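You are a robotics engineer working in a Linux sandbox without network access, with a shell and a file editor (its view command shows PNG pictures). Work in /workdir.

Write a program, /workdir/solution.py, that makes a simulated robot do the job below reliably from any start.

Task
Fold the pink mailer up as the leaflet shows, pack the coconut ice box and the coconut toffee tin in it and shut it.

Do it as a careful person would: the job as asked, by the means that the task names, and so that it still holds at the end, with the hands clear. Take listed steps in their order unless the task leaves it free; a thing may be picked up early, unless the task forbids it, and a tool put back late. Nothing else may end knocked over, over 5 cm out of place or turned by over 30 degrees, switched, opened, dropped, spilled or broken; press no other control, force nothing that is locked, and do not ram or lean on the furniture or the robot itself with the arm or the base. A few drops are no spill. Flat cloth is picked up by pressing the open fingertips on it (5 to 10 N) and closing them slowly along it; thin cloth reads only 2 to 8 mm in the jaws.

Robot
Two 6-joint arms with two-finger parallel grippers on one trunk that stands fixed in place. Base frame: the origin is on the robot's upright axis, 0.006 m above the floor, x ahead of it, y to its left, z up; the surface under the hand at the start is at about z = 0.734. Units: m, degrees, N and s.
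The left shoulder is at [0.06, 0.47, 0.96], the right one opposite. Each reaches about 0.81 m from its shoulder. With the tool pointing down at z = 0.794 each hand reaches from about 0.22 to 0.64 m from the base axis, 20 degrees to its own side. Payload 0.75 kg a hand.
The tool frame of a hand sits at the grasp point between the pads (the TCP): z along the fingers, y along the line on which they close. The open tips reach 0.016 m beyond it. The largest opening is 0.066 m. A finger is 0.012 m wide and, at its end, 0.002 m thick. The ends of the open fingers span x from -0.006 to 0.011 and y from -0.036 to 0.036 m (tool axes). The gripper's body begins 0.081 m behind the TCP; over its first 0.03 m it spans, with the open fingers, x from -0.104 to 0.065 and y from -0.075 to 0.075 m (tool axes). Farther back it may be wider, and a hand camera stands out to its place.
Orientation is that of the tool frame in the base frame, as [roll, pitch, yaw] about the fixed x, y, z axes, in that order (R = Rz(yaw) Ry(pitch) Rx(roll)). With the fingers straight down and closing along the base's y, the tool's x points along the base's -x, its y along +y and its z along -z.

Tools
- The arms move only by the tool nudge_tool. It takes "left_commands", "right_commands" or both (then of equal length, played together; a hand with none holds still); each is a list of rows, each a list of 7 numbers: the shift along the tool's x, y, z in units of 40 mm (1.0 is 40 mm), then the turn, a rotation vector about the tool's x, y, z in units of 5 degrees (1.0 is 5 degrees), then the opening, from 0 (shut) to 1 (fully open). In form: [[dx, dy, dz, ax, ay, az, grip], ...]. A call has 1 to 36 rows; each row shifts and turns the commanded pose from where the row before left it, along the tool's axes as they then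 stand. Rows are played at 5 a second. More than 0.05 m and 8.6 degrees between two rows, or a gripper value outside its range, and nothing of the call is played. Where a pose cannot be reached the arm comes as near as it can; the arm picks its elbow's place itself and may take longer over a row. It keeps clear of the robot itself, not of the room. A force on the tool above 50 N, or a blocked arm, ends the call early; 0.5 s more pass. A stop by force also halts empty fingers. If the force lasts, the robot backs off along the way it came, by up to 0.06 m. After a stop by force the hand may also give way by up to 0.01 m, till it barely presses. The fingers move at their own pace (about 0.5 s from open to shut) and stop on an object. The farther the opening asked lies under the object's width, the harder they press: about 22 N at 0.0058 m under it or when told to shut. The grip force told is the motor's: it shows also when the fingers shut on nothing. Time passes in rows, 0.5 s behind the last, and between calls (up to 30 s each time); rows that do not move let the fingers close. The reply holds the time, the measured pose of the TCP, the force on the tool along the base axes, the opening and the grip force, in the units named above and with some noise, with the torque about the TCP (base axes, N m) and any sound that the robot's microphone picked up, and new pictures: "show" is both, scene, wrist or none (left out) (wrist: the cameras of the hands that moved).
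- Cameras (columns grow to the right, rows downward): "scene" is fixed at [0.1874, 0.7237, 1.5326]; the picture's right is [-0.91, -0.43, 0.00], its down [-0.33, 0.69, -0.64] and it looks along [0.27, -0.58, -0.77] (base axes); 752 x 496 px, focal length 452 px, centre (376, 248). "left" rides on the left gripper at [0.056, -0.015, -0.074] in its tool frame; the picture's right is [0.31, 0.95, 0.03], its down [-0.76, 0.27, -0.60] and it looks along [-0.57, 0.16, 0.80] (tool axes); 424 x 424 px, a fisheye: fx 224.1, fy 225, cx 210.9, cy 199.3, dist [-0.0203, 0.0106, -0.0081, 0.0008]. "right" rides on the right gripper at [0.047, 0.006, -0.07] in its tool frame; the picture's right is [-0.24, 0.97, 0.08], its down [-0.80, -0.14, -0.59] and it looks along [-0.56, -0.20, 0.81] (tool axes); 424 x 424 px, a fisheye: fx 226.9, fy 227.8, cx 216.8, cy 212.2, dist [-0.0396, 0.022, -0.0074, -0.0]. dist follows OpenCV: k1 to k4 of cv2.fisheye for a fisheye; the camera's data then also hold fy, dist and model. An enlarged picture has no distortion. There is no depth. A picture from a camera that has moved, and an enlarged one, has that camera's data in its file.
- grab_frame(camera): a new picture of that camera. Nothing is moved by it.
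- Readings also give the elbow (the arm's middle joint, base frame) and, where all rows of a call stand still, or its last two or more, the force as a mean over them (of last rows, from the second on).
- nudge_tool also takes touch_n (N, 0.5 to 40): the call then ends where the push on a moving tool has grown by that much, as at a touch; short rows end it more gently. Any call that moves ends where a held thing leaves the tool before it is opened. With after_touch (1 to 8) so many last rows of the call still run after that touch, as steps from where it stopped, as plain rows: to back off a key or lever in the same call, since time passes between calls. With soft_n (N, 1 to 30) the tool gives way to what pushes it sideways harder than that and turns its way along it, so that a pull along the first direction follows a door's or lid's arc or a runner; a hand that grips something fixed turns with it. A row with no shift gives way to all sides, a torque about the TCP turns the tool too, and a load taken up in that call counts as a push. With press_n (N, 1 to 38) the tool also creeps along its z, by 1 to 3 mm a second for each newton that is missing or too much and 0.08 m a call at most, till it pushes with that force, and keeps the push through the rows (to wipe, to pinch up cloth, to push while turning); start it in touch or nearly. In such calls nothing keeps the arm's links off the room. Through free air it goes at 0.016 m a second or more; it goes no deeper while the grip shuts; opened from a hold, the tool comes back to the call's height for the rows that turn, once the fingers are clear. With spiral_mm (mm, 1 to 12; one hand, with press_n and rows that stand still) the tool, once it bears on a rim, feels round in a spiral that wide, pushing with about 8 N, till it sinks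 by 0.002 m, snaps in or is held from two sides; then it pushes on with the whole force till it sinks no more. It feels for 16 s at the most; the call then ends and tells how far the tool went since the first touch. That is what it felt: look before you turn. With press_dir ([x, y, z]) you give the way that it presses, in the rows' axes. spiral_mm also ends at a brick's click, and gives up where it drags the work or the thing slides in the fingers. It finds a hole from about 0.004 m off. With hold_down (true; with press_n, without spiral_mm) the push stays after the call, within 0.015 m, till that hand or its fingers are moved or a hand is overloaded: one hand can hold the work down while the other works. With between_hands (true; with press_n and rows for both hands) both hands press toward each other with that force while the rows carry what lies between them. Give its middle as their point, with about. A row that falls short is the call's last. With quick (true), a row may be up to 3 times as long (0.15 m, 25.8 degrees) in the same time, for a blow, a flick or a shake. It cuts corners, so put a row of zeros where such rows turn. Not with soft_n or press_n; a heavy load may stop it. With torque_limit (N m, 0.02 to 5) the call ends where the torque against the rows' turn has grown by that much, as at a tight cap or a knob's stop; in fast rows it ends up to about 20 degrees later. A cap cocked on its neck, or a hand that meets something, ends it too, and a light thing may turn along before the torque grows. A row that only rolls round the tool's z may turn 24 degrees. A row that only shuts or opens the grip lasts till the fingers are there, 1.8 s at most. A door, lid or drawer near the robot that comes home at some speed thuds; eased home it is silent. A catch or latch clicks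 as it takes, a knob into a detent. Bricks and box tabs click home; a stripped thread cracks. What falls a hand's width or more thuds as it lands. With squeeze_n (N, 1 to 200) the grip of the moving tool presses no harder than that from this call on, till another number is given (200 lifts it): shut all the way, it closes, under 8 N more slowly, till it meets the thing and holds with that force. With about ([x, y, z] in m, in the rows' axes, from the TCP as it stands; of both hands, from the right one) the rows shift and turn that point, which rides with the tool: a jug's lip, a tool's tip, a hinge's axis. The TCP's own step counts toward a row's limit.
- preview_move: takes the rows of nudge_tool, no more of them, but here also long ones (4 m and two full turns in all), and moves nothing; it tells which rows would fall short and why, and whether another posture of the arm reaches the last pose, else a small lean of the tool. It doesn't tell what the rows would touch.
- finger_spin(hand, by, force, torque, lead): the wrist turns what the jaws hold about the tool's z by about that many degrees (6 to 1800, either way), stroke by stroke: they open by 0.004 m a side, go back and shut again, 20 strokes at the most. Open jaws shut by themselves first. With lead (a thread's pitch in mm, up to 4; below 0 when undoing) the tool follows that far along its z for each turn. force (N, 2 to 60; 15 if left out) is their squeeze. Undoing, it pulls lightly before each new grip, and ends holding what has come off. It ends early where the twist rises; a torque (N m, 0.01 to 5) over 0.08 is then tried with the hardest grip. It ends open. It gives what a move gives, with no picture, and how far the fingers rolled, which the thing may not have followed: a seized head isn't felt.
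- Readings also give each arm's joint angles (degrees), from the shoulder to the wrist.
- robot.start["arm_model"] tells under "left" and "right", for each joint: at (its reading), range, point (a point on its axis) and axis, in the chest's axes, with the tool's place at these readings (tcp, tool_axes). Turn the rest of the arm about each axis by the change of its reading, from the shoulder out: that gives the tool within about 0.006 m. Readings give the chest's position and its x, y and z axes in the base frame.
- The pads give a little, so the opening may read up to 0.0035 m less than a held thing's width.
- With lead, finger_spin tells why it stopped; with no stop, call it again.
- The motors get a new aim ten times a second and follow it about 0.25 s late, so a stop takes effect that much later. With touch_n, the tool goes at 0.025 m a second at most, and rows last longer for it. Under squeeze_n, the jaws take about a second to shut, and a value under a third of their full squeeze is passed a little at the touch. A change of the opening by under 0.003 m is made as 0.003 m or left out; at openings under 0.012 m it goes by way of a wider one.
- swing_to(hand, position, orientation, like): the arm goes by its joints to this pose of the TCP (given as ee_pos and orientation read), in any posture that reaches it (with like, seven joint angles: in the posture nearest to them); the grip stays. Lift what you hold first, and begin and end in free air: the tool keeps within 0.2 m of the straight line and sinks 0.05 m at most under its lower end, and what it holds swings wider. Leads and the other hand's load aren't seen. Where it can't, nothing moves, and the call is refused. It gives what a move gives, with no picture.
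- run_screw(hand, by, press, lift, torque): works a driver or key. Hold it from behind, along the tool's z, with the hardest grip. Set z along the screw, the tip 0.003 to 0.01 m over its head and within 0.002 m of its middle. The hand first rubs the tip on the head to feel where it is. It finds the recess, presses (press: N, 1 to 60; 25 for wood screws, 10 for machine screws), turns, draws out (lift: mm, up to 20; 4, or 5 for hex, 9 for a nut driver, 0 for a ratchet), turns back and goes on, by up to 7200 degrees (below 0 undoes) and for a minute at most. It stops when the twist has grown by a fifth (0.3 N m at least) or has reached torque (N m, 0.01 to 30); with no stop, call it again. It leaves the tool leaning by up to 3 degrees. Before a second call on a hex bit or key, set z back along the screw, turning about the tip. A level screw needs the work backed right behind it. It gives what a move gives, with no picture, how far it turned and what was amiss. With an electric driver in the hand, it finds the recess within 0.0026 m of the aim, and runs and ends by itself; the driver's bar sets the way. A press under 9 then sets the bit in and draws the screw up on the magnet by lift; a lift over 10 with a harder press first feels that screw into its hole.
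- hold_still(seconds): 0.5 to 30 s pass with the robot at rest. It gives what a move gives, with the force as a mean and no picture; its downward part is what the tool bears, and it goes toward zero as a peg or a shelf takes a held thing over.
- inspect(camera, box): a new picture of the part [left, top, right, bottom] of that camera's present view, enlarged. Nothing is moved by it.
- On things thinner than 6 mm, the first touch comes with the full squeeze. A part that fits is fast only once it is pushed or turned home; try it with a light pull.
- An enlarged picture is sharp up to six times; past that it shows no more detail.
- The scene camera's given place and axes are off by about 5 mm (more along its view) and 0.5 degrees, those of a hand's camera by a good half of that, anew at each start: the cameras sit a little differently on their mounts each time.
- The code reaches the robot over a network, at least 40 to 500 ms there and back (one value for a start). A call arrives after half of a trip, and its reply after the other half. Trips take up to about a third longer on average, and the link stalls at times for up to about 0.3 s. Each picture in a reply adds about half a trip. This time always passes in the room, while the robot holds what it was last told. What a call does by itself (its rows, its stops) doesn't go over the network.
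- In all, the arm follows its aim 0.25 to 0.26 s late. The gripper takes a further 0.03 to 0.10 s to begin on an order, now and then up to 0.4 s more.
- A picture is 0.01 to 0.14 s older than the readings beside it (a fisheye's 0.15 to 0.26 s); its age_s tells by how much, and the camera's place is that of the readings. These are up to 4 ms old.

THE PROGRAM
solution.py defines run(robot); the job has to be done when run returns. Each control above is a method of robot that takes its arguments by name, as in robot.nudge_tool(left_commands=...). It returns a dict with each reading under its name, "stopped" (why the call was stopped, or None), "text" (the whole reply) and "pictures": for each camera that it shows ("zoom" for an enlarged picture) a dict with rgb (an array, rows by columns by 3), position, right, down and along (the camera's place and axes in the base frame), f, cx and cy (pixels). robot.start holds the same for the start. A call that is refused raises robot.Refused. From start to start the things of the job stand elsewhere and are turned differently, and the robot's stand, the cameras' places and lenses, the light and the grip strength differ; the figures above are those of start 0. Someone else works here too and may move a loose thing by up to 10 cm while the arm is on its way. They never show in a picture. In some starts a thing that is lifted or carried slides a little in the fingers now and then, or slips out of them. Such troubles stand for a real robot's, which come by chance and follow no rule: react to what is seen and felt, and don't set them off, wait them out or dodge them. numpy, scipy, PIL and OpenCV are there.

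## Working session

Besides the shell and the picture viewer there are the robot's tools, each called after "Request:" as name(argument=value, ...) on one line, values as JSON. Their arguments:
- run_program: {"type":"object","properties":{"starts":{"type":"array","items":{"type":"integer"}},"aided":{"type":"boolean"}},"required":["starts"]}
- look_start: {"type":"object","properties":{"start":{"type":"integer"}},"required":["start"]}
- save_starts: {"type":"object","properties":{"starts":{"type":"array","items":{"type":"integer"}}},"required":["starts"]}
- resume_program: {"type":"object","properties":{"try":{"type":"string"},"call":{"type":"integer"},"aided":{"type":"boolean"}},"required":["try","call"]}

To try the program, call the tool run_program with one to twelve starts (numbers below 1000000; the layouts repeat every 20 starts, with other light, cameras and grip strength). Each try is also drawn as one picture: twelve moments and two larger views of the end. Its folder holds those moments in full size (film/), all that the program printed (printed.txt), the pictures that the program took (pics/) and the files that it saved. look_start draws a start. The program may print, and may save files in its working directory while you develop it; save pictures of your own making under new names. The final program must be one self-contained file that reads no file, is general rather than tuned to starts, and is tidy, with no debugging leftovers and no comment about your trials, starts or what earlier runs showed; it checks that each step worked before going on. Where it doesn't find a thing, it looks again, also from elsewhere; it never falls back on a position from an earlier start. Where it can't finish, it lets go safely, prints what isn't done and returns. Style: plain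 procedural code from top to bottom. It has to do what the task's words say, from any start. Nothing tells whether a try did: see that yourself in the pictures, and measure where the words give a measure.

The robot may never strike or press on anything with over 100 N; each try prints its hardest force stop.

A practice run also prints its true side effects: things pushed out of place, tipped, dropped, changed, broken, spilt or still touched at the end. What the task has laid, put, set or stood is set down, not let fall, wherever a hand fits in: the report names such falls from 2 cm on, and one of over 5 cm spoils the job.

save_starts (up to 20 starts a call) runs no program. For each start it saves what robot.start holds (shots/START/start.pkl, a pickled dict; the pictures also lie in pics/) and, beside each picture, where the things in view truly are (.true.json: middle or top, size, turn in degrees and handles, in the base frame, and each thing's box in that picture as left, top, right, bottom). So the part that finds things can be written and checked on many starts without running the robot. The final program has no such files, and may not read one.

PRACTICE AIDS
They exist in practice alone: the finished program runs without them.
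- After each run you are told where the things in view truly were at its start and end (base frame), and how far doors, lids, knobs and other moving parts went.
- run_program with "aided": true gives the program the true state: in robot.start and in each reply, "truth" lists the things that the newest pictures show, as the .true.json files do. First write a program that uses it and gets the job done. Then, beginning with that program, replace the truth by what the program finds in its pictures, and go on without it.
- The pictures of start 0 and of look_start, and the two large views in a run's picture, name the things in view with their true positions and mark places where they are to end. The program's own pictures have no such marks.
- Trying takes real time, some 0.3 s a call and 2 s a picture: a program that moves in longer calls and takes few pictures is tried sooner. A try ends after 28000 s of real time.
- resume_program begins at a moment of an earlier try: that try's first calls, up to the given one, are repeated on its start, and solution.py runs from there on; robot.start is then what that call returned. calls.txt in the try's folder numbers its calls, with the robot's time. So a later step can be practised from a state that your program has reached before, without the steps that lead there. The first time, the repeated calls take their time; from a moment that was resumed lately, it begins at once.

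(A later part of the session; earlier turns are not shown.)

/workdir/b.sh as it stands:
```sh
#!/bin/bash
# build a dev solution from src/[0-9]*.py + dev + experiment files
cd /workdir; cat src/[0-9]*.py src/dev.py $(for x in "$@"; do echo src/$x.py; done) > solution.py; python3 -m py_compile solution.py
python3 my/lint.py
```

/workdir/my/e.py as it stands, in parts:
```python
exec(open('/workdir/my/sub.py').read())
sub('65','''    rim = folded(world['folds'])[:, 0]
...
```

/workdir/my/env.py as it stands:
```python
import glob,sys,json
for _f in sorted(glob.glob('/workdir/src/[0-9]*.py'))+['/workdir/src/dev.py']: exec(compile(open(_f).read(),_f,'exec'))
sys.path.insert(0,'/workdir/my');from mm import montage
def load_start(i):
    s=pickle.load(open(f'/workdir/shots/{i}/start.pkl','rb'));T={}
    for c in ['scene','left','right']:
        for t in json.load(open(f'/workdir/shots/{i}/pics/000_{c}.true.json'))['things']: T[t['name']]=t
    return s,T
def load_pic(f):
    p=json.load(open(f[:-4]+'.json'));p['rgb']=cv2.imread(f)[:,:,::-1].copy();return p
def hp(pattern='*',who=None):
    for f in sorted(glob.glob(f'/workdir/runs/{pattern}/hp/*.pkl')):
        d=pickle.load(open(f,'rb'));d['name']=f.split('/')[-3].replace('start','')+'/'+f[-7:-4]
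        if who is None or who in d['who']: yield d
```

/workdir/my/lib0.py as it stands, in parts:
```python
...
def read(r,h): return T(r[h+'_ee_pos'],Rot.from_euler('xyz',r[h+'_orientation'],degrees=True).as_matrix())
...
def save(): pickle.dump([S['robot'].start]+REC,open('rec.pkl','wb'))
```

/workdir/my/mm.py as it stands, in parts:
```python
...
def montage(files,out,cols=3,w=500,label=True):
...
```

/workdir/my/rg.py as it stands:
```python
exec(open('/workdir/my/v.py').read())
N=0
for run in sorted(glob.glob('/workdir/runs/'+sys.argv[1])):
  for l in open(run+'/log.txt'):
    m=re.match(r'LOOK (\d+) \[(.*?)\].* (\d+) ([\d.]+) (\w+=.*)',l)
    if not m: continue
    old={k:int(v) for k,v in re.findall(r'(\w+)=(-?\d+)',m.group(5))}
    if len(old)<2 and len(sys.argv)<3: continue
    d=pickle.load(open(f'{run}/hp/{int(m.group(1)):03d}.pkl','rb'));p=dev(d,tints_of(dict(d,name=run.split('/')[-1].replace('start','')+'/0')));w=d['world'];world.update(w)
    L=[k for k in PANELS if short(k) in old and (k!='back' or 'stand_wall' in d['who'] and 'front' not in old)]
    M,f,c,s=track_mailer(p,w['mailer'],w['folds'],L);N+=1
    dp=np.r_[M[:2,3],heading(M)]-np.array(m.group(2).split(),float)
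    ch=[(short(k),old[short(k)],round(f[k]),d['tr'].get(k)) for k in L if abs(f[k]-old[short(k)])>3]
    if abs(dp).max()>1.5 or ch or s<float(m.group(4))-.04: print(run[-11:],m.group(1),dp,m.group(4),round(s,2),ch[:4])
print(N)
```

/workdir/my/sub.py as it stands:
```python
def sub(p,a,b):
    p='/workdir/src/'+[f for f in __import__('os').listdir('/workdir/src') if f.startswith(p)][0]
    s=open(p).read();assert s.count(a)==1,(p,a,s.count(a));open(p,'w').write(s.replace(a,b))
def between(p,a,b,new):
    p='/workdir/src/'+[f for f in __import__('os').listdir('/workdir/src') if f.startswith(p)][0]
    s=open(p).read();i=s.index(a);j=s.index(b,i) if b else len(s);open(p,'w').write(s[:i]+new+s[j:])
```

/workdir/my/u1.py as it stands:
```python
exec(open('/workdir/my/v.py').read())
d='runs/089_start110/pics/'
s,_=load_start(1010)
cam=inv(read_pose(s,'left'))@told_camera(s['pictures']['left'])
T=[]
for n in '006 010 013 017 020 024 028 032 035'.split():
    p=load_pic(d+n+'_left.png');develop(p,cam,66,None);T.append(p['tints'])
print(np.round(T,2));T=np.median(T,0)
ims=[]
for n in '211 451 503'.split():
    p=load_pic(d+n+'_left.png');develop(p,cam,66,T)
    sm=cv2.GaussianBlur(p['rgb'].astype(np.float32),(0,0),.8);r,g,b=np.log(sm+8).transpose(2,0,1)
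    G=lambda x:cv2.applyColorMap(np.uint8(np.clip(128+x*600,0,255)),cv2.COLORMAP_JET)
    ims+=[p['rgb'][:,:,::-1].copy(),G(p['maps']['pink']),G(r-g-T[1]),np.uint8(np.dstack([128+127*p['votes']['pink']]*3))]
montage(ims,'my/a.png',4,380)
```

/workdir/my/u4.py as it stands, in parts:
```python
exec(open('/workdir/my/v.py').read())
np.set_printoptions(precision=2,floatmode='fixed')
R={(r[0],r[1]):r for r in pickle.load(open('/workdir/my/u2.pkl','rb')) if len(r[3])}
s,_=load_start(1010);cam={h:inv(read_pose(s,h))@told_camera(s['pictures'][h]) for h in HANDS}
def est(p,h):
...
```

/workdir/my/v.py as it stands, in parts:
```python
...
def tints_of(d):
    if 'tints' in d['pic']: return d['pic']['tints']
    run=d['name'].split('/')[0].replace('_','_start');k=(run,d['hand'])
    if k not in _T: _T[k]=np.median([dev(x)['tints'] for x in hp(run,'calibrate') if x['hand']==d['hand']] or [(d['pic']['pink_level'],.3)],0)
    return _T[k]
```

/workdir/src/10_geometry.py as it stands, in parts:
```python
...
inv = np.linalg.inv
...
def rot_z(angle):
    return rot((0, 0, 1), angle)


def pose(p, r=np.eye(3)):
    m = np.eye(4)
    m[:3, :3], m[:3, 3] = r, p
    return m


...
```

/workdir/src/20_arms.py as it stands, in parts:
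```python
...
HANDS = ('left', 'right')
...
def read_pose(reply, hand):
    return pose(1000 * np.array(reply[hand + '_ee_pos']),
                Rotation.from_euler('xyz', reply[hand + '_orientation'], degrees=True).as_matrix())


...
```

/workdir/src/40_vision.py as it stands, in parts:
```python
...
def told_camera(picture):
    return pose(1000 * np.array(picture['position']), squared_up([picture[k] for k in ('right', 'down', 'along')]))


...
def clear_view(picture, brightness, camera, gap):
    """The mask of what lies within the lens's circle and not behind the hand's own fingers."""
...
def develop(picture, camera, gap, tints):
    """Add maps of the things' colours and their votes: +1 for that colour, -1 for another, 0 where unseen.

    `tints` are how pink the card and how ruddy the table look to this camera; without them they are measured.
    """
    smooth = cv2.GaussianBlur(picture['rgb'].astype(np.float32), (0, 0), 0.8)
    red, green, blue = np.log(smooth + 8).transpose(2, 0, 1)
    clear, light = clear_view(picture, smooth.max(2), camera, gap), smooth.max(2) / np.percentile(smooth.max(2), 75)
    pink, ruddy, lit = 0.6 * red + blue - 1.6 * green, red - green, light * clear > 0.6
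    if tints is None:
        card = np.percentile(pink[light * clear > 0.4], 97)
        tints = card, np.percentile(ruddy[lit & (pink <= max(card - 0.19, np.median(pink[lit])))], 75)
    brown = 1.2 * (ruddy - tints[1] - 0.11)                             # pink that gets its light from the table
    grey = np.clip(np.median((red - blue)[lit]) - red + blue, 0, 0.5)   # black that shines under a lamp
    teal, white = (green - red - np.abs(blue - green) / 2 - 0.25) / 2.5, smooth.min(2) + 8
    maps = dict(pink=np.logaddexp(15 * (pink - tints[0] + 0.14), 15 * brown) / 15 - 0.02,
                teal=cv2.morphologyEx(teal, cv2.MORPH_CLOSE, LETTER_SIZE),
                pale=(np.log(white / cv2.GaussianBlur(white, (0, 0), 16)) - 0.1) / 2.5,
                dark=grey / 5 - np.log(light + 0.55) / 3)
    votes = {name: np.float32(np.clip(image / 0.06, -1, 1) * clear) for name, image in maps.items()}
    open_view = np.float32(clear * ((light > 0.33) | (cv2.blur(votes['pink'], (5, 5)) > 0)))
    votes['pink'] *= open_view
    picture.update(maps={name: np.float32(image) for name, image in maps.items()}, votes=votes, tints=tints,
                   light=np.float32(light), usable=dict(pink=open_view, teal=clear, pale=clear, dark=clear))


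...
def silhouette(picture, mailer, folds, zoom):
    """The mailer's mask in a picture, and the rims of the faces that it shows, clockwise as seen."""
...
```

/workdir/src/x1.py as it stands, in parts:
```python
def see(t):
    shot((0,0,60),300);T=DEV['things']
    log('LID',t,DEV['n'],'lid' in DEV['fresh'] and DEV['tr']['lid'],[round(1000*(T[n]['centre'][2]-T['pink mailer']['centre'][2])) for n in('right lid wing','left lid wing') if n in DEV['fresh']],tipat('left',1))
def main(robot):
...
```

```bash
cd /workdir && python3 - <<'E'
exec(open('/workdir/my/sub.py').read())
sub('40','''    `tints` are how pink the card and how ruddy the table look to this camera; without them they are measured.''',
'''    `tints` are how pink the card, and how pink and ruddy the table, look to this camera; if None they are measured.''')
sub('40','''        tints = card, np.percentile(ruddy[lit & (pink <= max(card - 0.19, np.median(pink[lit])))], 75)
    brown = 1.2 * (ruddy - tints[1] - 0.11)                             # pink that gets its light from the table
''','''        table = lit & (pink <= max(card - 0.08, np.median(pink[lit])))
        tints = card, np.percentile(pink[table], 70), np.percentile(ruddy[table], 75)
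    pink = (pink - tints[0]) * 0.24 / np.clip(tints[0] - tints[1], 0.08, 0.24) + 0.14
    brown = 1.2 * (ruddy - tints[2] - 0.11)                             # pink that gets its light from the table
''')
sub('40','np.logaddexp(15 * (pink - tints[0] + 0.14), 15 * brown)','np.logaddexp(15 * pink, 15 * brown)')
s=open('my/v.py').read()
s=s.replace("if 'tints' in d['pic']: return","if len(d['pic'].get('tints',()))==3: return").replace("[(d['pic']['pink_level'],.3)]","[(d['pic']['tints'][0],-1,d['pic']['tints'][1])]")
open('my/v.py','w').write(s)
E
sed -i 's/r-g-T\[1\]/r-g-T[2]/' my/u1.py; python3 my/u1.py >/dev/null; for r in 085_start104 054_start68 047_start28; do OMP_NUM_THREADS=1 timeout 170 python3 my/rg.py $r all; done
```

```text
85_start104 160 [ 0.7 -0.2  0.2] 0.93 0.97 [('front', 71, 87, 88.0), ('LFE', 1, -2, -1.6)]
85_start104 196 [-0.4 -0.1 -0.2] 0.94 0.88 []
85_start104 213 [-0.1 -0.2 -0. ] 0.93 0.97 [('LBE', 67, 92, 91.3)]
85_start104 510 [-0.3  2.   0.6] 0.87 0.73 [('LW', 89, 100, 153.0)]
85_start104 537 [-0.1 -0.2 -0.1] 0.87 0.94 [('tuck', 84, 90, 88.3)]
46
054_start68 326 [-0.7 18.  -0. ] 0.54 0.88 [('RO', 68, 52, 51.9), ('RT', 85, 10, 49.3), ('RI', 95, 102, 66.0)]
054_start68 329 [-1.5 16.9  0.2] 0.48 0.75 [('front', 88, 73, 89.6), ('tuck', -3, 0, 0.0), ('RFE', 92, 54, 89.4), ('RBE', 92, 43, 87.3)]
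054_start68 332 [-1.8  7.8 -0.7] 0.57 0.79 [('front', 87, 75, 89.6), ('lid', -2, 3, 0.5), ('RFE', 92, 57, 89.4), ('RBE', 92, 41, 87.3)]
054_start68 335 [-1.9 18.5 -0.7] 0.48 0.81 [('front', 88, 75, 89.6), ('tuck', 10, -1, 0.0), ('RFE', 92, 56, 89.4), ('RBE', 92, 40, 87.3)]
054_start68 338 [-0.2  0.6  0.1] 0.81 0.82 [('RT', 85, 119, 49.3)]
054_start68 369 [-1.2 23.8 -0.3] 0.54 0.79 [('RO', 74, 52, 51.9), ('RT', 85, 22, 37.0), ('RI', 95, 73, 68.1)]
054_start68 372 [ 0.1 -0.3 -0.2] 0.66 0.76 [('RFE', 70, 59, 89.3), ('RBE', 92, 50, 88.4), ('RT', 8, 23, 37.0), ('RI', 83, 73, 68.1)]
054_start68 407 [ -1.6 -15.   -3.7] 0.26 0.32 [('RT', 85, -2, 27.2), ('RI', 95, 8, 81.6)]
054_start68 410 [-2.6 17.2 -0.6] 0.31 0.29 [('lid', -5, 0, 0.1), ('tuck', 1, -2, 0.0), ('RO', 100, 78, 52.6), ('RW', 62, 34, 1.3)]
054_start68 413 [-1.2  9.2  0. ] 0.3 0.34 [('lid', 0, 3, 0.1), ('tuck', 10, 0, 0.0), ('RO', 83, 74, 52.6), ('RW', 42, 26, 1.3)]
054_start68 416 [  2.2 -23.3   0.4] 0.32 0.3 [('RO', 66, 84, 52.6), ('RW', 41, 44, 1.3)]
054_start68 419 [-1.5  8.5 -0.2] 0.34 0.33 [('lid', -7, 4, 0.1), ('tuck', -4, 4, 0.0), ('RO', 83, 75, 52.6), ('RW', 39, 28, 1.3)]
054_start68 437 [-1.  26.6 -0.5] 0.61 0.89 [('RO', 74, 50, 52.6), ('RT', 85, 11, 26.6)]
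054_start68 440 [-1.8 28.8  0.1] 0.51 0.76 [('tuck', -3, 1, -0.0), ('RFE', 92, 50, 89.4), ('RBE', 92, 4, 87.1), ('RO', 75, 50, 52.6)]
054_start68 443 [-2.4 28.8  0. ] 0.56 0.75 [('lid', -1, 2, 0.1), ('tuck', -3, 2, -0.0), ('RFE', 92, 48, 89.4), ('RBE', 92, 33, 87.1)]
054_start68 446 [-2.2 24.7  0.2] 0.51 0.86 [('tuck', -3, 1, -0.0), ('RFE', 76, 42, 89.4), ('RBE', 75, 41, 87.1), ('RO', 71, 50, 52.6)]
054_start68 449 [-1.9 17.7 -0.2] 0.51 0.82 [('lid', -2, 3, 0.1), ('tuck', -5, 1, -0.0), ('RFE', 92, 43, 89.4), ('RBE', 92, 38, 87.1)]
054_start68 467 [-1.2 26.2 -0.3] 0.57 0.89 [('RO', 74, 51, 52.6), ('RT', 85, 11, 26.6)]
054_start68 470 [-1.7 27.  -0.1] 0.51 0.74 [('lid', -1, 5, 0.0), ('tuck', -4, -1, -0.0), ('RFE', 92, 50, 89.4), ('RBE', 92, 39, 87.1)]
054_start68 473 [-2.8 29.5 -0. ] 0.54 0.88 [('lid', -1, 3, 0.0), ('tuck', -4, 2, -0.0), ('RFE', 85, 46, 89.4), ('RBE', 92, 43, 87.1)]
054_start68 476 [-1.8 18.3 -0. ] 0.56 0.82 [('lid', 0, 4, 0.0), ('RFE', 70, 45, 89.4), ('RBE', 92, 37, 87.1), ('RO', 67, 49, 52.6)]
054_start68 479 [-2.1 24.7 -0.5] 0.44 0.83 [('lid', -4, 2, 0.0), ('tuck', -1, 2, -0.0), ('RFE', 92, 42, 89.4), ('RBE', 92, 39, 87.1)]
054_start68 497 [-1.1 27.6 -0.3] 0.56 0.89 [('RO', 74, 50, 52.6), ('RT', 85, 11, 26.6)]
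054_start68 500 [-1.9 27.3 -0.3] 0.54 0.81 [('lid', -1, 3, 0.0), ('tuck', -4, 0, -0.0), ('RFE', 92, 49, 89.4), ('RBE', 92, 45, 87.1)]
054_start68 503 [-2.8 29.6  0.1] 0.53 0.78 [('lid', -1, 4, 0.0), ('tuck', -4, 0, -0.0), ('RFE', 92, 46, 89.4), ('RBE', 92, 37, 87.1)]
054_start68 506 [-1.5 15.  -0.1] 0.53 0.79 [('lid', -1, 4, 0.0), ('tuck', -3, 1, -0.0), ('RFE', 80, 44, 89.4), ('RBE', 80, 36, 87.1)]
054_start68 509 [-1.6 22.8 -0.3] 0.5 0.84 [('lid', -6, 0, 0.0), ('tuck', -4, 6, -0.0), ('RFE', 92, 43, 89.4), ('RBE', 92, 40, 87.1)]
57
047_start28 169 [-0.4 -0.  -0. ] 0.81 0.93 [('front', 67, 71, 88.0), ('LFE', 4, -2, -1.5)]
047_start28 221 [ 0.8 -0.   0.2] 0.81 0.94 [('front', 86, 82, 84.7)]
047_start28 367 [-0.3 -0.4  0.3] 0.76 0.88 [('LO', 92, 89, 89.6)]
047_start28 531 [-0.2  2.1 -0.2] 0.69 0.73 []
047_start28 545 [-0.4  0.2  0. ] 0.74 0.87 [('lid', -3, 1, -0.5)]
047_start28 548 [-0.3  0.   0. ] 0.74 0.88 [('lid', -4, 1, -0.5)]
047_start28 571 [-0.8  0.1  0.3] 0.6 0.93 [('lid', 90, 100, 91.5)]
047_start28 574 [-0.9  0.3  0.4] 0.66 0.94 [('LO', 99, 89, 89.6)]
55
```

View /workdir/my/a.png

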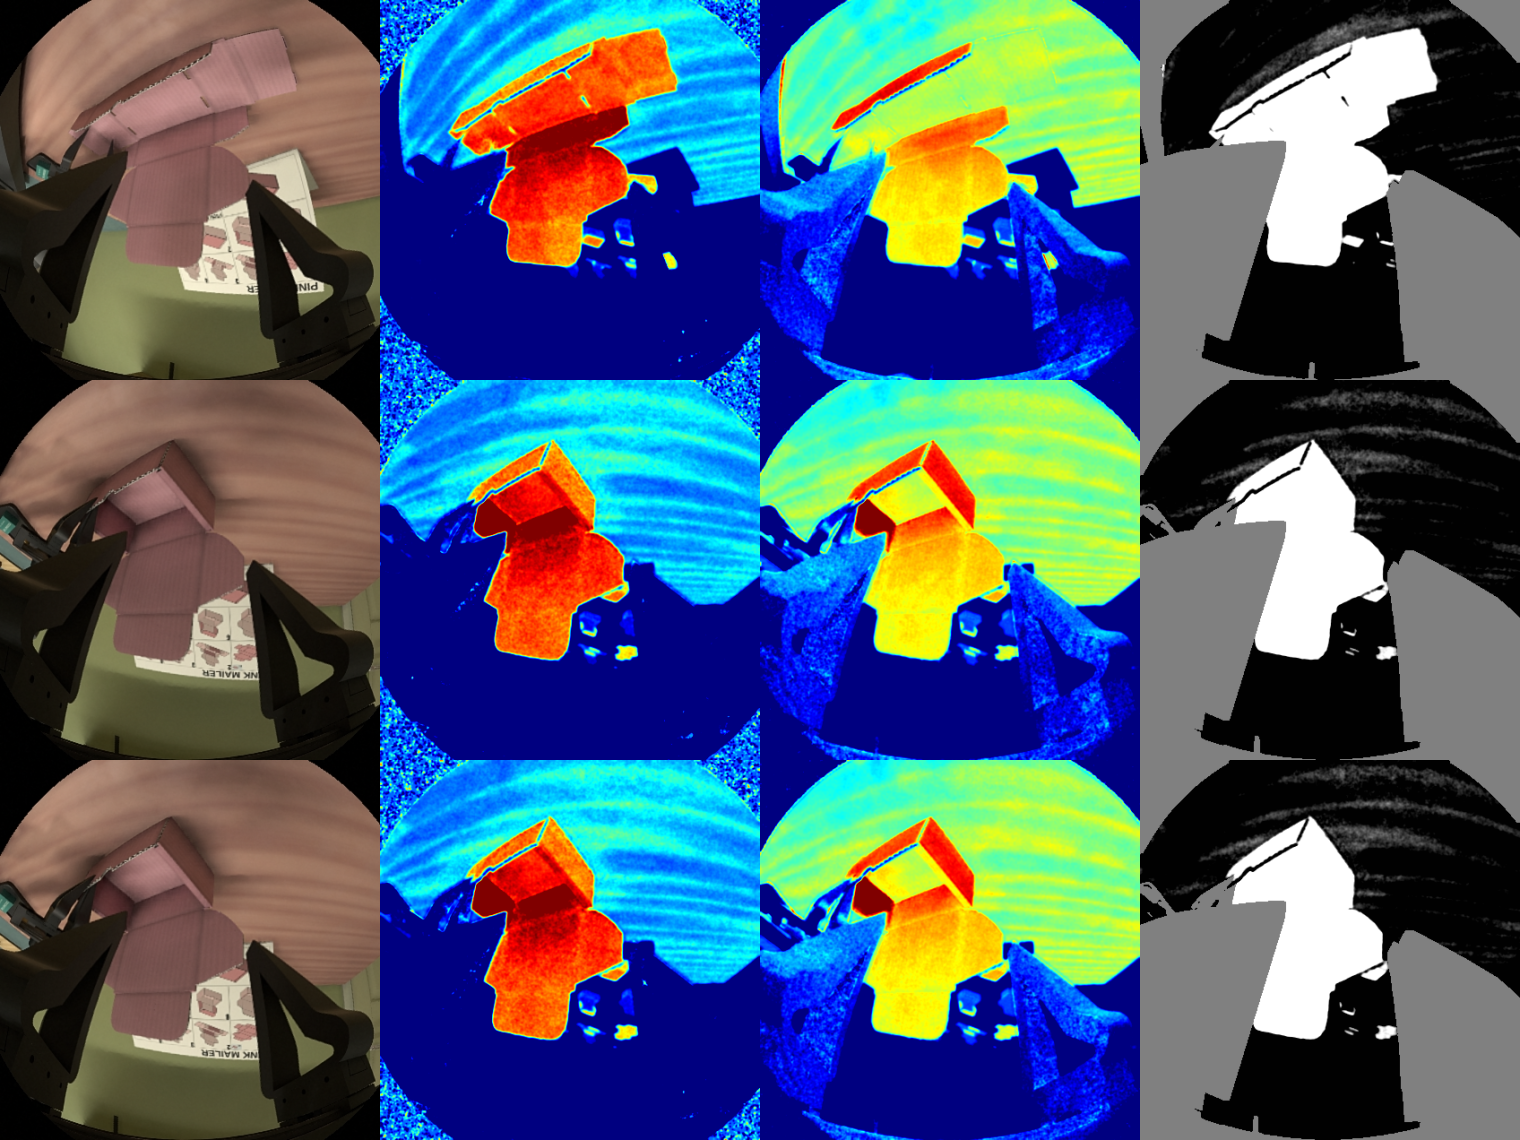

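Request:
save_starts(starts=[2020,2021,2022,2023,2024,2025,2026,2027,2028,2029,2030,2031,2032,2033,2034,2035,2036,2037,2038,2039])

```text
shots/2020: start.pkl, pics/000_scene.true.json, pics/000_right.true.json, pics/000_left.true.json
shots/2021: start.pkl, pics/000_scene.true.json, pics/000_right.true.json, pics/000_left.true.json
shots/2022: start.pkl, pics/000_scene.true.json, pics/000_right.true.json, pics/000_left.true.json
shots/2023: start.pkl, pics/000_scene.true.json, pics/000_right.true.json, pics/000_left.true.json
shots/2024: start.pkl, pics/000_scene.true.json, pics/000_right.true.json, pics/000_left.true.json
shots/2025: start.pkl, pics/000_scene.true.json, pics/000_right.true.json, pics/000_left.true.json
shots/2026: start.pkl, pics/000_scene.true.json, pics/000_right.true.json, pics/000_left.true.json
shots/2027: start.pkl, pics/000_scene.true.json, pics/000_right.true.json, pics/000_left.true.json
shots/2028: start.pkl, pics/000_scene.true.json, pics/000_right.true.json, pics/000_left.true.json
shots/2029: start.pkl, pics/000_scene.true.json, pics/000_right.true.json, pics/000_left.true.json
shots/2030: start.pkl, pics/000_scene.true.json, pics/000_right.true.json, pics/000_left.true.json
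shots/2031: start.pkl, pics/000_scene.true.json, pics/000_right.true.json, pics/000_left.true.json
shots/2032: start.pkl, pics/000_scene.true.json, pics/000_right.true.json, pics/000_left.true.json
shots/2033: start.pkl, pics/000_scene.true.json, pics/000_right.true.json, pics/000_left.true.json
shots/2034: start.pkl, pics/000_scene.true.json, pics/000_right.true.json, pics/000_left.true.json
shots/2035: start.pkl, pics/000_scene.true.json, pics/000_right.true.json, pics/000_left.true.json
shots/2036: start.pkl, pics/000_scene.true.json, pics/000_right.true.json, pics/000_left.true.json
shots/2037: start.pkl, pics/000_scene.true.json, pics/000_right.true.json, pics/000_left.true.json
shots/2038: start.pkl, pics/000_scene.true.json, pics/000_right.true.json, pics/000_left.true.json
shots/2039: start.pkl, pics/000_scene.true.json, pics/000_right.true.json, pics/000_left.true.json
```

Request:
save_starts(starts=[2040,2041,2042,2043,2044,2045,2046,2047,2048,2049,2050,2051,2052,2053,2054,2055,2056,2057,2058,2059])

```text
shots/2040: start.pkl, pics/000_scene.true.json, pics/000_right.true.json, pics/000_left.true.json
shots/2041: start.pkl, pics/000_scene.true.json, pics/000_right.true.json, pics/000_left.true.json
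shots/2042: start.pkl, pics/000_scene.true.json, pics/000_right.true.json, pics/000_left.true.json
shots/2043: start.pkl, pics/000_scene.true.json, pics/000_right.true.json, pics/000_left.true.json
shots/2044: start.pkl, pics/000_scene.true.json, pics/000_right.true.json, pics/000_left.true.json
shots/2045: start.pkl, pics/000_scene.true.json, pics/000_right.true.json, pics/000_left.true.json
shots/2046: start.pkl, pics/000_scene.true.json, pics/000_right.true.json, pics/000_left.true.json
shots/2047: start.pkl, pics/000_scene.true.json, pics/000_right.true.json, pics/000_left.true.json
shots/2048: start.pkl, pics/000_scene.true.json, pics/000_right.true.json, pics/000_left.true.json
shots/2049: start.pkl, pics/000_scene.true.json, pics/000_right.true.json, pics/000_left.true.json
shots/2050: start.pkl, pics/000_scene.true.json, pics/000_right.true.json, pics/000_left.true.json
shots/2051: start.pkl, pics/000_scene.true.json, pics/000_right.true.json, pics/000_left.true.json
shots/2052: start.pkl, pics/000_scene.true.json, pics/000_right.true.json, pics/000_left.true.json
shots/2053: start.pkl, pics/000_scene.true.json, pics/000_right.true.json, pics/000_left.true.json
shots/2054: start.pkl, pics/000_scene.true.json, pics/000_right.true.json, pics/000_left.true.json
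shots/2055: start.pkl, pics/000_scene.true.json, pics/000_right.true.json, pics/000_left.true.json
shots/2056: start.pkl, pics/000_scene.true.json, pics/000_right.true.json, pics/000_left.true.json
shots/2057: start.pkl, pics/000_scene.true.json, pics/000_right.true.json, pics/000_left.true.json
shots/2058: start.pkl, pics/000_scene.true.json, pics/000_right.true.json, pics/000_left.true.json
shots/2059: start.pkl, pics/000_scene.true.json, pics/000_right.true.json, pics/000_left.true.json
```

Request:
save_starts(starts=[2060,2061,2062,2063,2064,2065,2066,2067,2068,2069,2070,2071,2072,2073,2074,2075,2076,2077,2078,2079])

```text
shots/2060: start.pkl, pics/000_scene.true.json, pics/000_right.true.json, pics/000_left.true.json
shots/2061: start.pkl, pics/000_scene.true.json, pics/000_right.true.json, pics/000_left.true.json
shots/2062: start.pkl, pics/000_scene.true.json, pics/000_right.true.json, pics/000_left.true.json
shots/2063: start.pkl, pics/000_scene.true.json, pics/000_right.true.json, pics/000_left.true.json
shots/2064: start.pkl, pics/000_scene.true.json, pics/000_right.true.json, pics/000_left.true.json
shots/2065: start.pkl, pics/000_scene.true.json, pics/000_right.true.json, pics/000_left.true.json
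shots/2066: start.pkl, pics/000_scene.true.json, pics/000_right.true.json, pics/000_left.true.json
shots/2067: start.pkl, pics/000_scene.true.json, pics/000_right.true.json, pics/000_left.true.json
shots/2068: start.pkl, pics/000_scene.true.json, pics/000_right.true.json, pics/000_left.true.json
shots/2069: start.pkl, pics/000_scene.true.json, pics/000_right.true.json, pics/000_left.true.json
shots/2070: start.pkl, pics/000_scene.true.json, pics/000_right.true.json, pics/000_left.true.json
shots/2071: start.pkl, pics/000_scene.true.json, pics/000_right.true.json, pics/000_left.true.json
shots/2072: start.pkl, pics/000_scene.true.json, pics/000_right.true.json, pics/000_left.true.json
shots/2073: start.pkl, pics/000_scene.true.json, pics/000_right.true.json, pics/000_left.true.json
shots/2074: start.pkl, pics/000_scene.true.json, pics/000_right.true.json, pics/000_left.true.json
shots/2075: start.pkl, pics/000_scene.true.json, pics/000_right.true.json, pics/000_left.true.json
shots/2076: start.pkl, pics/000_scene.true.json, pics/000_right.true.json, pics/000_left.true.json
shots/2077: start.pkl, pics/000_scene.true.json, pics/000_right.true.json, pics/000_left.true.json
shots/2078: start.pkl, pics/000_scene.true.json, pics/000_right.true.json, pics/000_left.true.json
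shots/2079: start.pkl, pics/000_scene.true.json, pics/000_right.true.json, pics/000_left.true.json
```

Request:
save_starts(starts=[2080,2081,2082,2083,2084,2085,2086,2087,2088,2089,2090,2091,2092,2093,2094,2095,2096,2097,2098,2099])

```text
shots/2080: start.pkl, pics/000_scene.true.json, pics/000_right.true.json, pics/000_left.true.json
shots/2081: start.pkl, pics/000_scene.true.json, pics/000_right.true.json, pics/000_left.true.json
shots/2082: start.pkl, pics/000_scene.true.json, pics/000_right.true.json, pics/000_left.true.json
shots/2083: start.pkl, pics/000_scene.true.json, pics/000_right.true.json, pics/000_left.true.json
shots/2084: start.pkl, pics/000_scene.true.json, pics/000_right.true.json, pics/000_left.true.json
shots/2085: start.pkl, pics/000_scene.true.json, pics/000_right.true.json, pics/000_left.true.json
shots/2086: start.pkl, pics/000_scene.true.json, pics/000_right.true.json, pics/000_left.true.json
shots/2087: start.pkl, pics/000_scene.true.json, pics/000_right.true.json, pics/000_left.true.json
shots/2088: start.pkl, pics/000_scene.true.json, pics/000_right.true.json, pics/000_left.true.json
shots/2089: start.pkl, pics/000_scene.true.json, pics/000_right.true.json, pics/000_left.true.json
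shots/2090: start.pkl, pics/000_scene.true.json, pics/000_right.true.json, pics/000_left.true.json
shots/2091: start.pkl, pics/000_scene.true.json, pics/000_right.true.json, pics/000_left.true.json
shots/2092: start.pkl, pics/000_scene.true.json, pics/000_right.true.json, pics/000_left.true.json
shots/2093: start.pkl, pics/000_scene.true.json, pics/000_right.true.json, pics/000_left.true.json
shots/2094: start.pkl, pics/000_scene.true.json, pics/000_right.true.json, pics/000_left.true.json
shots/2095: start.pkl, pics/000_scene.true.json, pics/000_right.true.json, pics/000_left.true.json
shots/2096: start.pkl, pics/000_scene.true.json, pics/000_right.true.json, pics/000_left.true.json
shots/2097: start.pkl, pics/000_scene.true.json, pics/000_right.true.json, pics/000_left.true.json
shots/2098: start.pkl, pics/000_scene.true.json, pics/000_right.true.json, pics/000_left.true.json
shots/2099: start.pkl, pics/000_scene.true.json, pics/000_right.true.json, pics/000_left.true.json
```

```bash
cd /workdir; cat > my/u5.py <<'E'
exec(open('/workdir/my/v.py').read())
np.set_printoptions(precision=2,floatmode='fixed')
rows=[]
for i in [*range(1000,1020),*range(2000,2100)]:
    s,T=load_start(i);m=T['pink mailer'];M=pose(1000*np.array(m['centre'])-[0,0,1.5],rot_z(m['yaw']+90));E=[];Q=[]
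    for h in('scene',*HANDS):
        p=s['pictures'][h];p['pose']=told_camera(p)
        sm=cv2.GaussianBlur(p['rgb'].astype(np.float32),(0,0),.8);r,g,b=np.log(sm+8).transpose(2,0,1);pink,ruddy=.6*r+b-1.6*g,r-g
        ok=sm.max(2)>.55*np.percentile(sm.max(2),75)
        if h!='scene':
            ok&=clear_view(p,sm.max(2),inv(read_pose(s,h))@p['pose'],66)>0
            Q.append((np.percentile(sm.max(2),75),np.median(np.abs(pink-cv2.medianBlur(pink,5))[ok])*100,(p['rgb'].max(2)[ok]>250).mean()))
        else: ok&=ruddy>.03
        k=silhouette(p,M,{},1)[0];ins=(cv2.erode(k,np.ones((9,9)))>0)&ok;ring=(cv2.dilate(k,np.ones((91,91)))>cv2.dilate(k,np.ones((31,31))))&ok
        if ins.sum()>1500 and ring.sum()>1500: E.append([np.median(pink[ins])-np.median(pink[ring]),np.median(ruddy[ins])-np.median(ruddy[ring]),np.median(sm.max(2)[ins]),np.median(sm.max(2)[ring])/np.median(sm.max(2)[ins]),np.median(ruddy[ring]),np.median(pink[ins])])
    Q=np.array(Q)
    if E: rows.append([i,*np.median(E,0),Q[:,0].min(),Q[:,1].max(),Q[:,2].max()])
R=np.array(rows);np.save('my/u5.npy',R);pick=[]
for k,n in enumerate('gap ruddygap cardlight table/card tableruddy cardpink dimcam noise saturated'.split(),1):
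    o=np.argsort(R[:,k]);print(n,'med %.2f'%np.median(R[:,k]),[(int(R[j,0]),round(float(R[j,k]),2)) for j in[*o[:4],*o[-4:]]]);pick+=[int(R[j,0]) for j in(o[0],o[-1])]+([int(R[j,0]) for j in o[1:3]] if k==1 else [])
ims=[]
for i in list(dict.fromkeys(pick))[:20]:
    im=cv2.imread(f'shots/{i}/pics/000_right.png');cv2.putText(im,str(i),(4,30),0,1,(0,255,255),2);ims.append(im)
montage(ims,'my/a.png',5,280)
E
OMP_NUM_THREADS=1 timeout 500 python3 my/u5.py
```

```text
gap med 0.42 [(2091, 0.14), (1015, 0.17), (2001, 0.21), (2017, 0.24), (2074, 0.74), (2029, 0.74), (2022, 0.75), (2098, 0.8)]
ruddygap med 0.11 [(2028, -0.02), (2096, -0.02), (2068, -0.01), (2064, -0.01), (2018, 0.2), (2012, 0.21), (2071, 0.22), (2074, 0.23)]
cardlight med 184.33 [(2065, 145.11), (2074, 149.18), (2044, 152.04), (2072, 152.4), (2083, 221.59), (1010, 226.4), (2098, 231.84), (2055, 234.45)]
table/card med 0.85 [(2045, 0.64), (2072, 0.66), (1005, 0.67), (2027, 0.69), (2008, 1.03), (2077, 1.05), (2081, 1.1), (2088, 1.1)]
tableruddy med 0.18 [(2062, 0.02), (2073, 0.05), (2027, 0.05), (2000, 0.08), (2053, 0.31), (2052, 0.32), (2028, 0.33), (1014, 0.34)]
cardpink med 0.17 [(2093, 0.02), (2062, 0.05), (2026, 0.06), (2096, 0.07), (2012, 0.26), (2098, 0.26), (2052, 0.27), (2064, 0.28)]
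dimcam med 158.96 [(2074, 103.19), (2072, 114.31), (2020, 114.4), (1006, 116.15), (2009, 197.47), (1002, 198.63), (1017, 203.94), (2005, 222.16)]
noise med 0.31 [(1000, 0.14), (2045, 0.14), (2035, 0.16), (2051, 0.16), (2070, 0.5), (2032, 0.52), (2065, 0.53), (2072, 0.65)]
saturated med 0.00 [(1001, 0.0), (1003, 0.0), (1005, 0.0), (1014, 0.0), (2016, 0.19), (2055, 0.2), (2084, 0.23), (2054, 0.28)]
```

View /workdir/my/a.png

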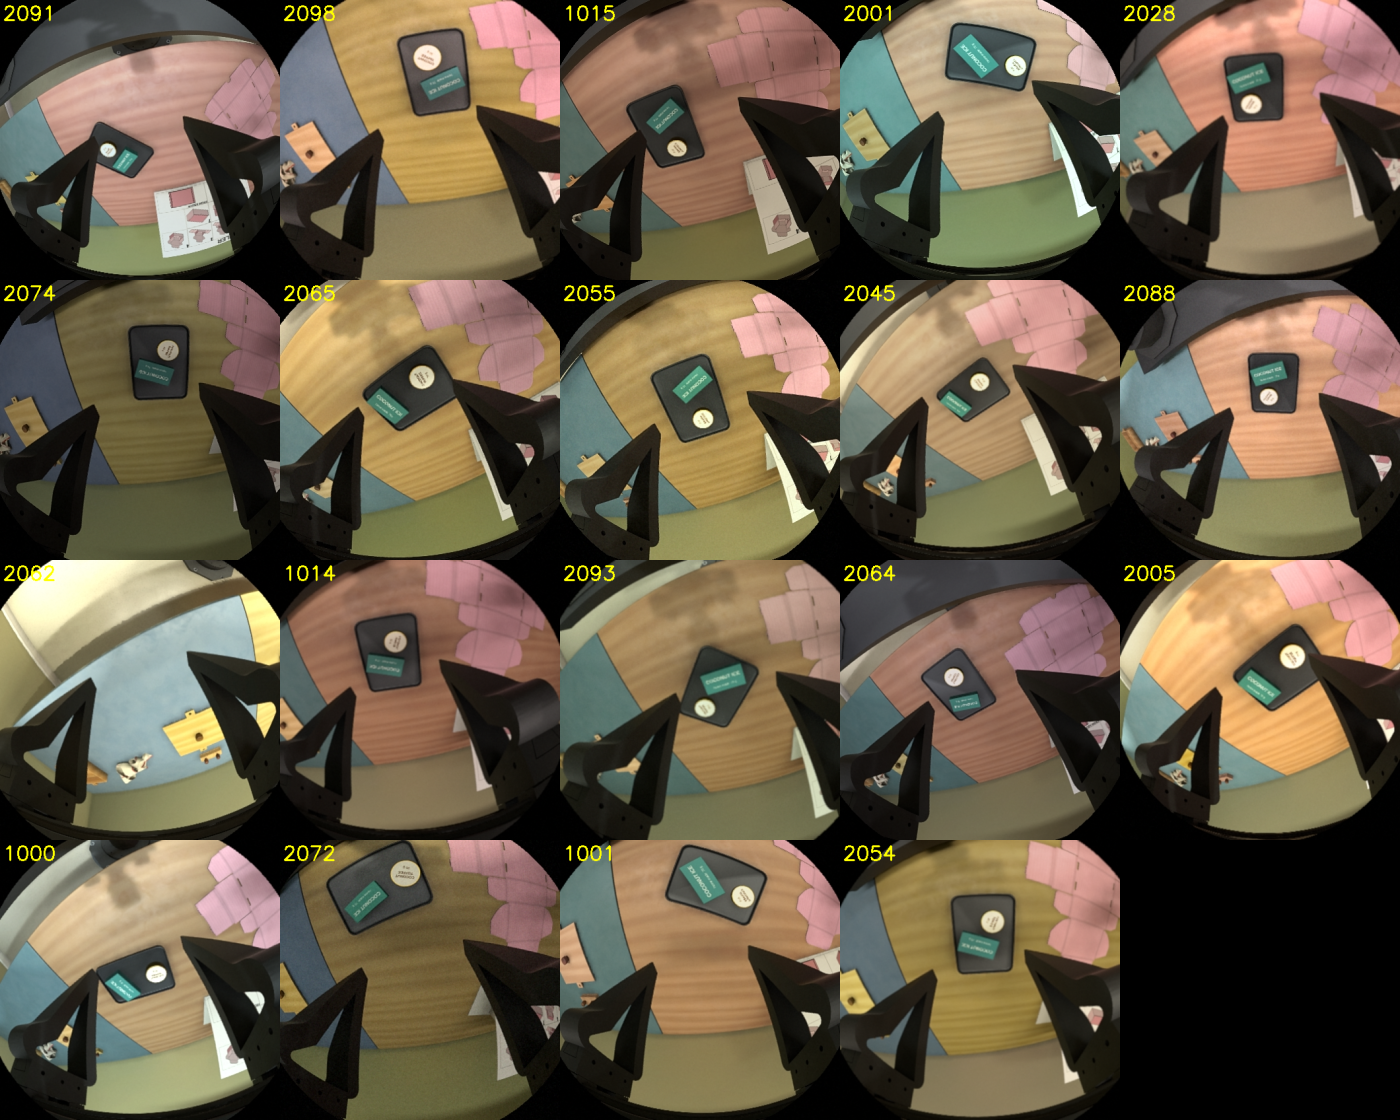

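```bash
cd /workdir && ./b.sh
```

```text
(no output)
```

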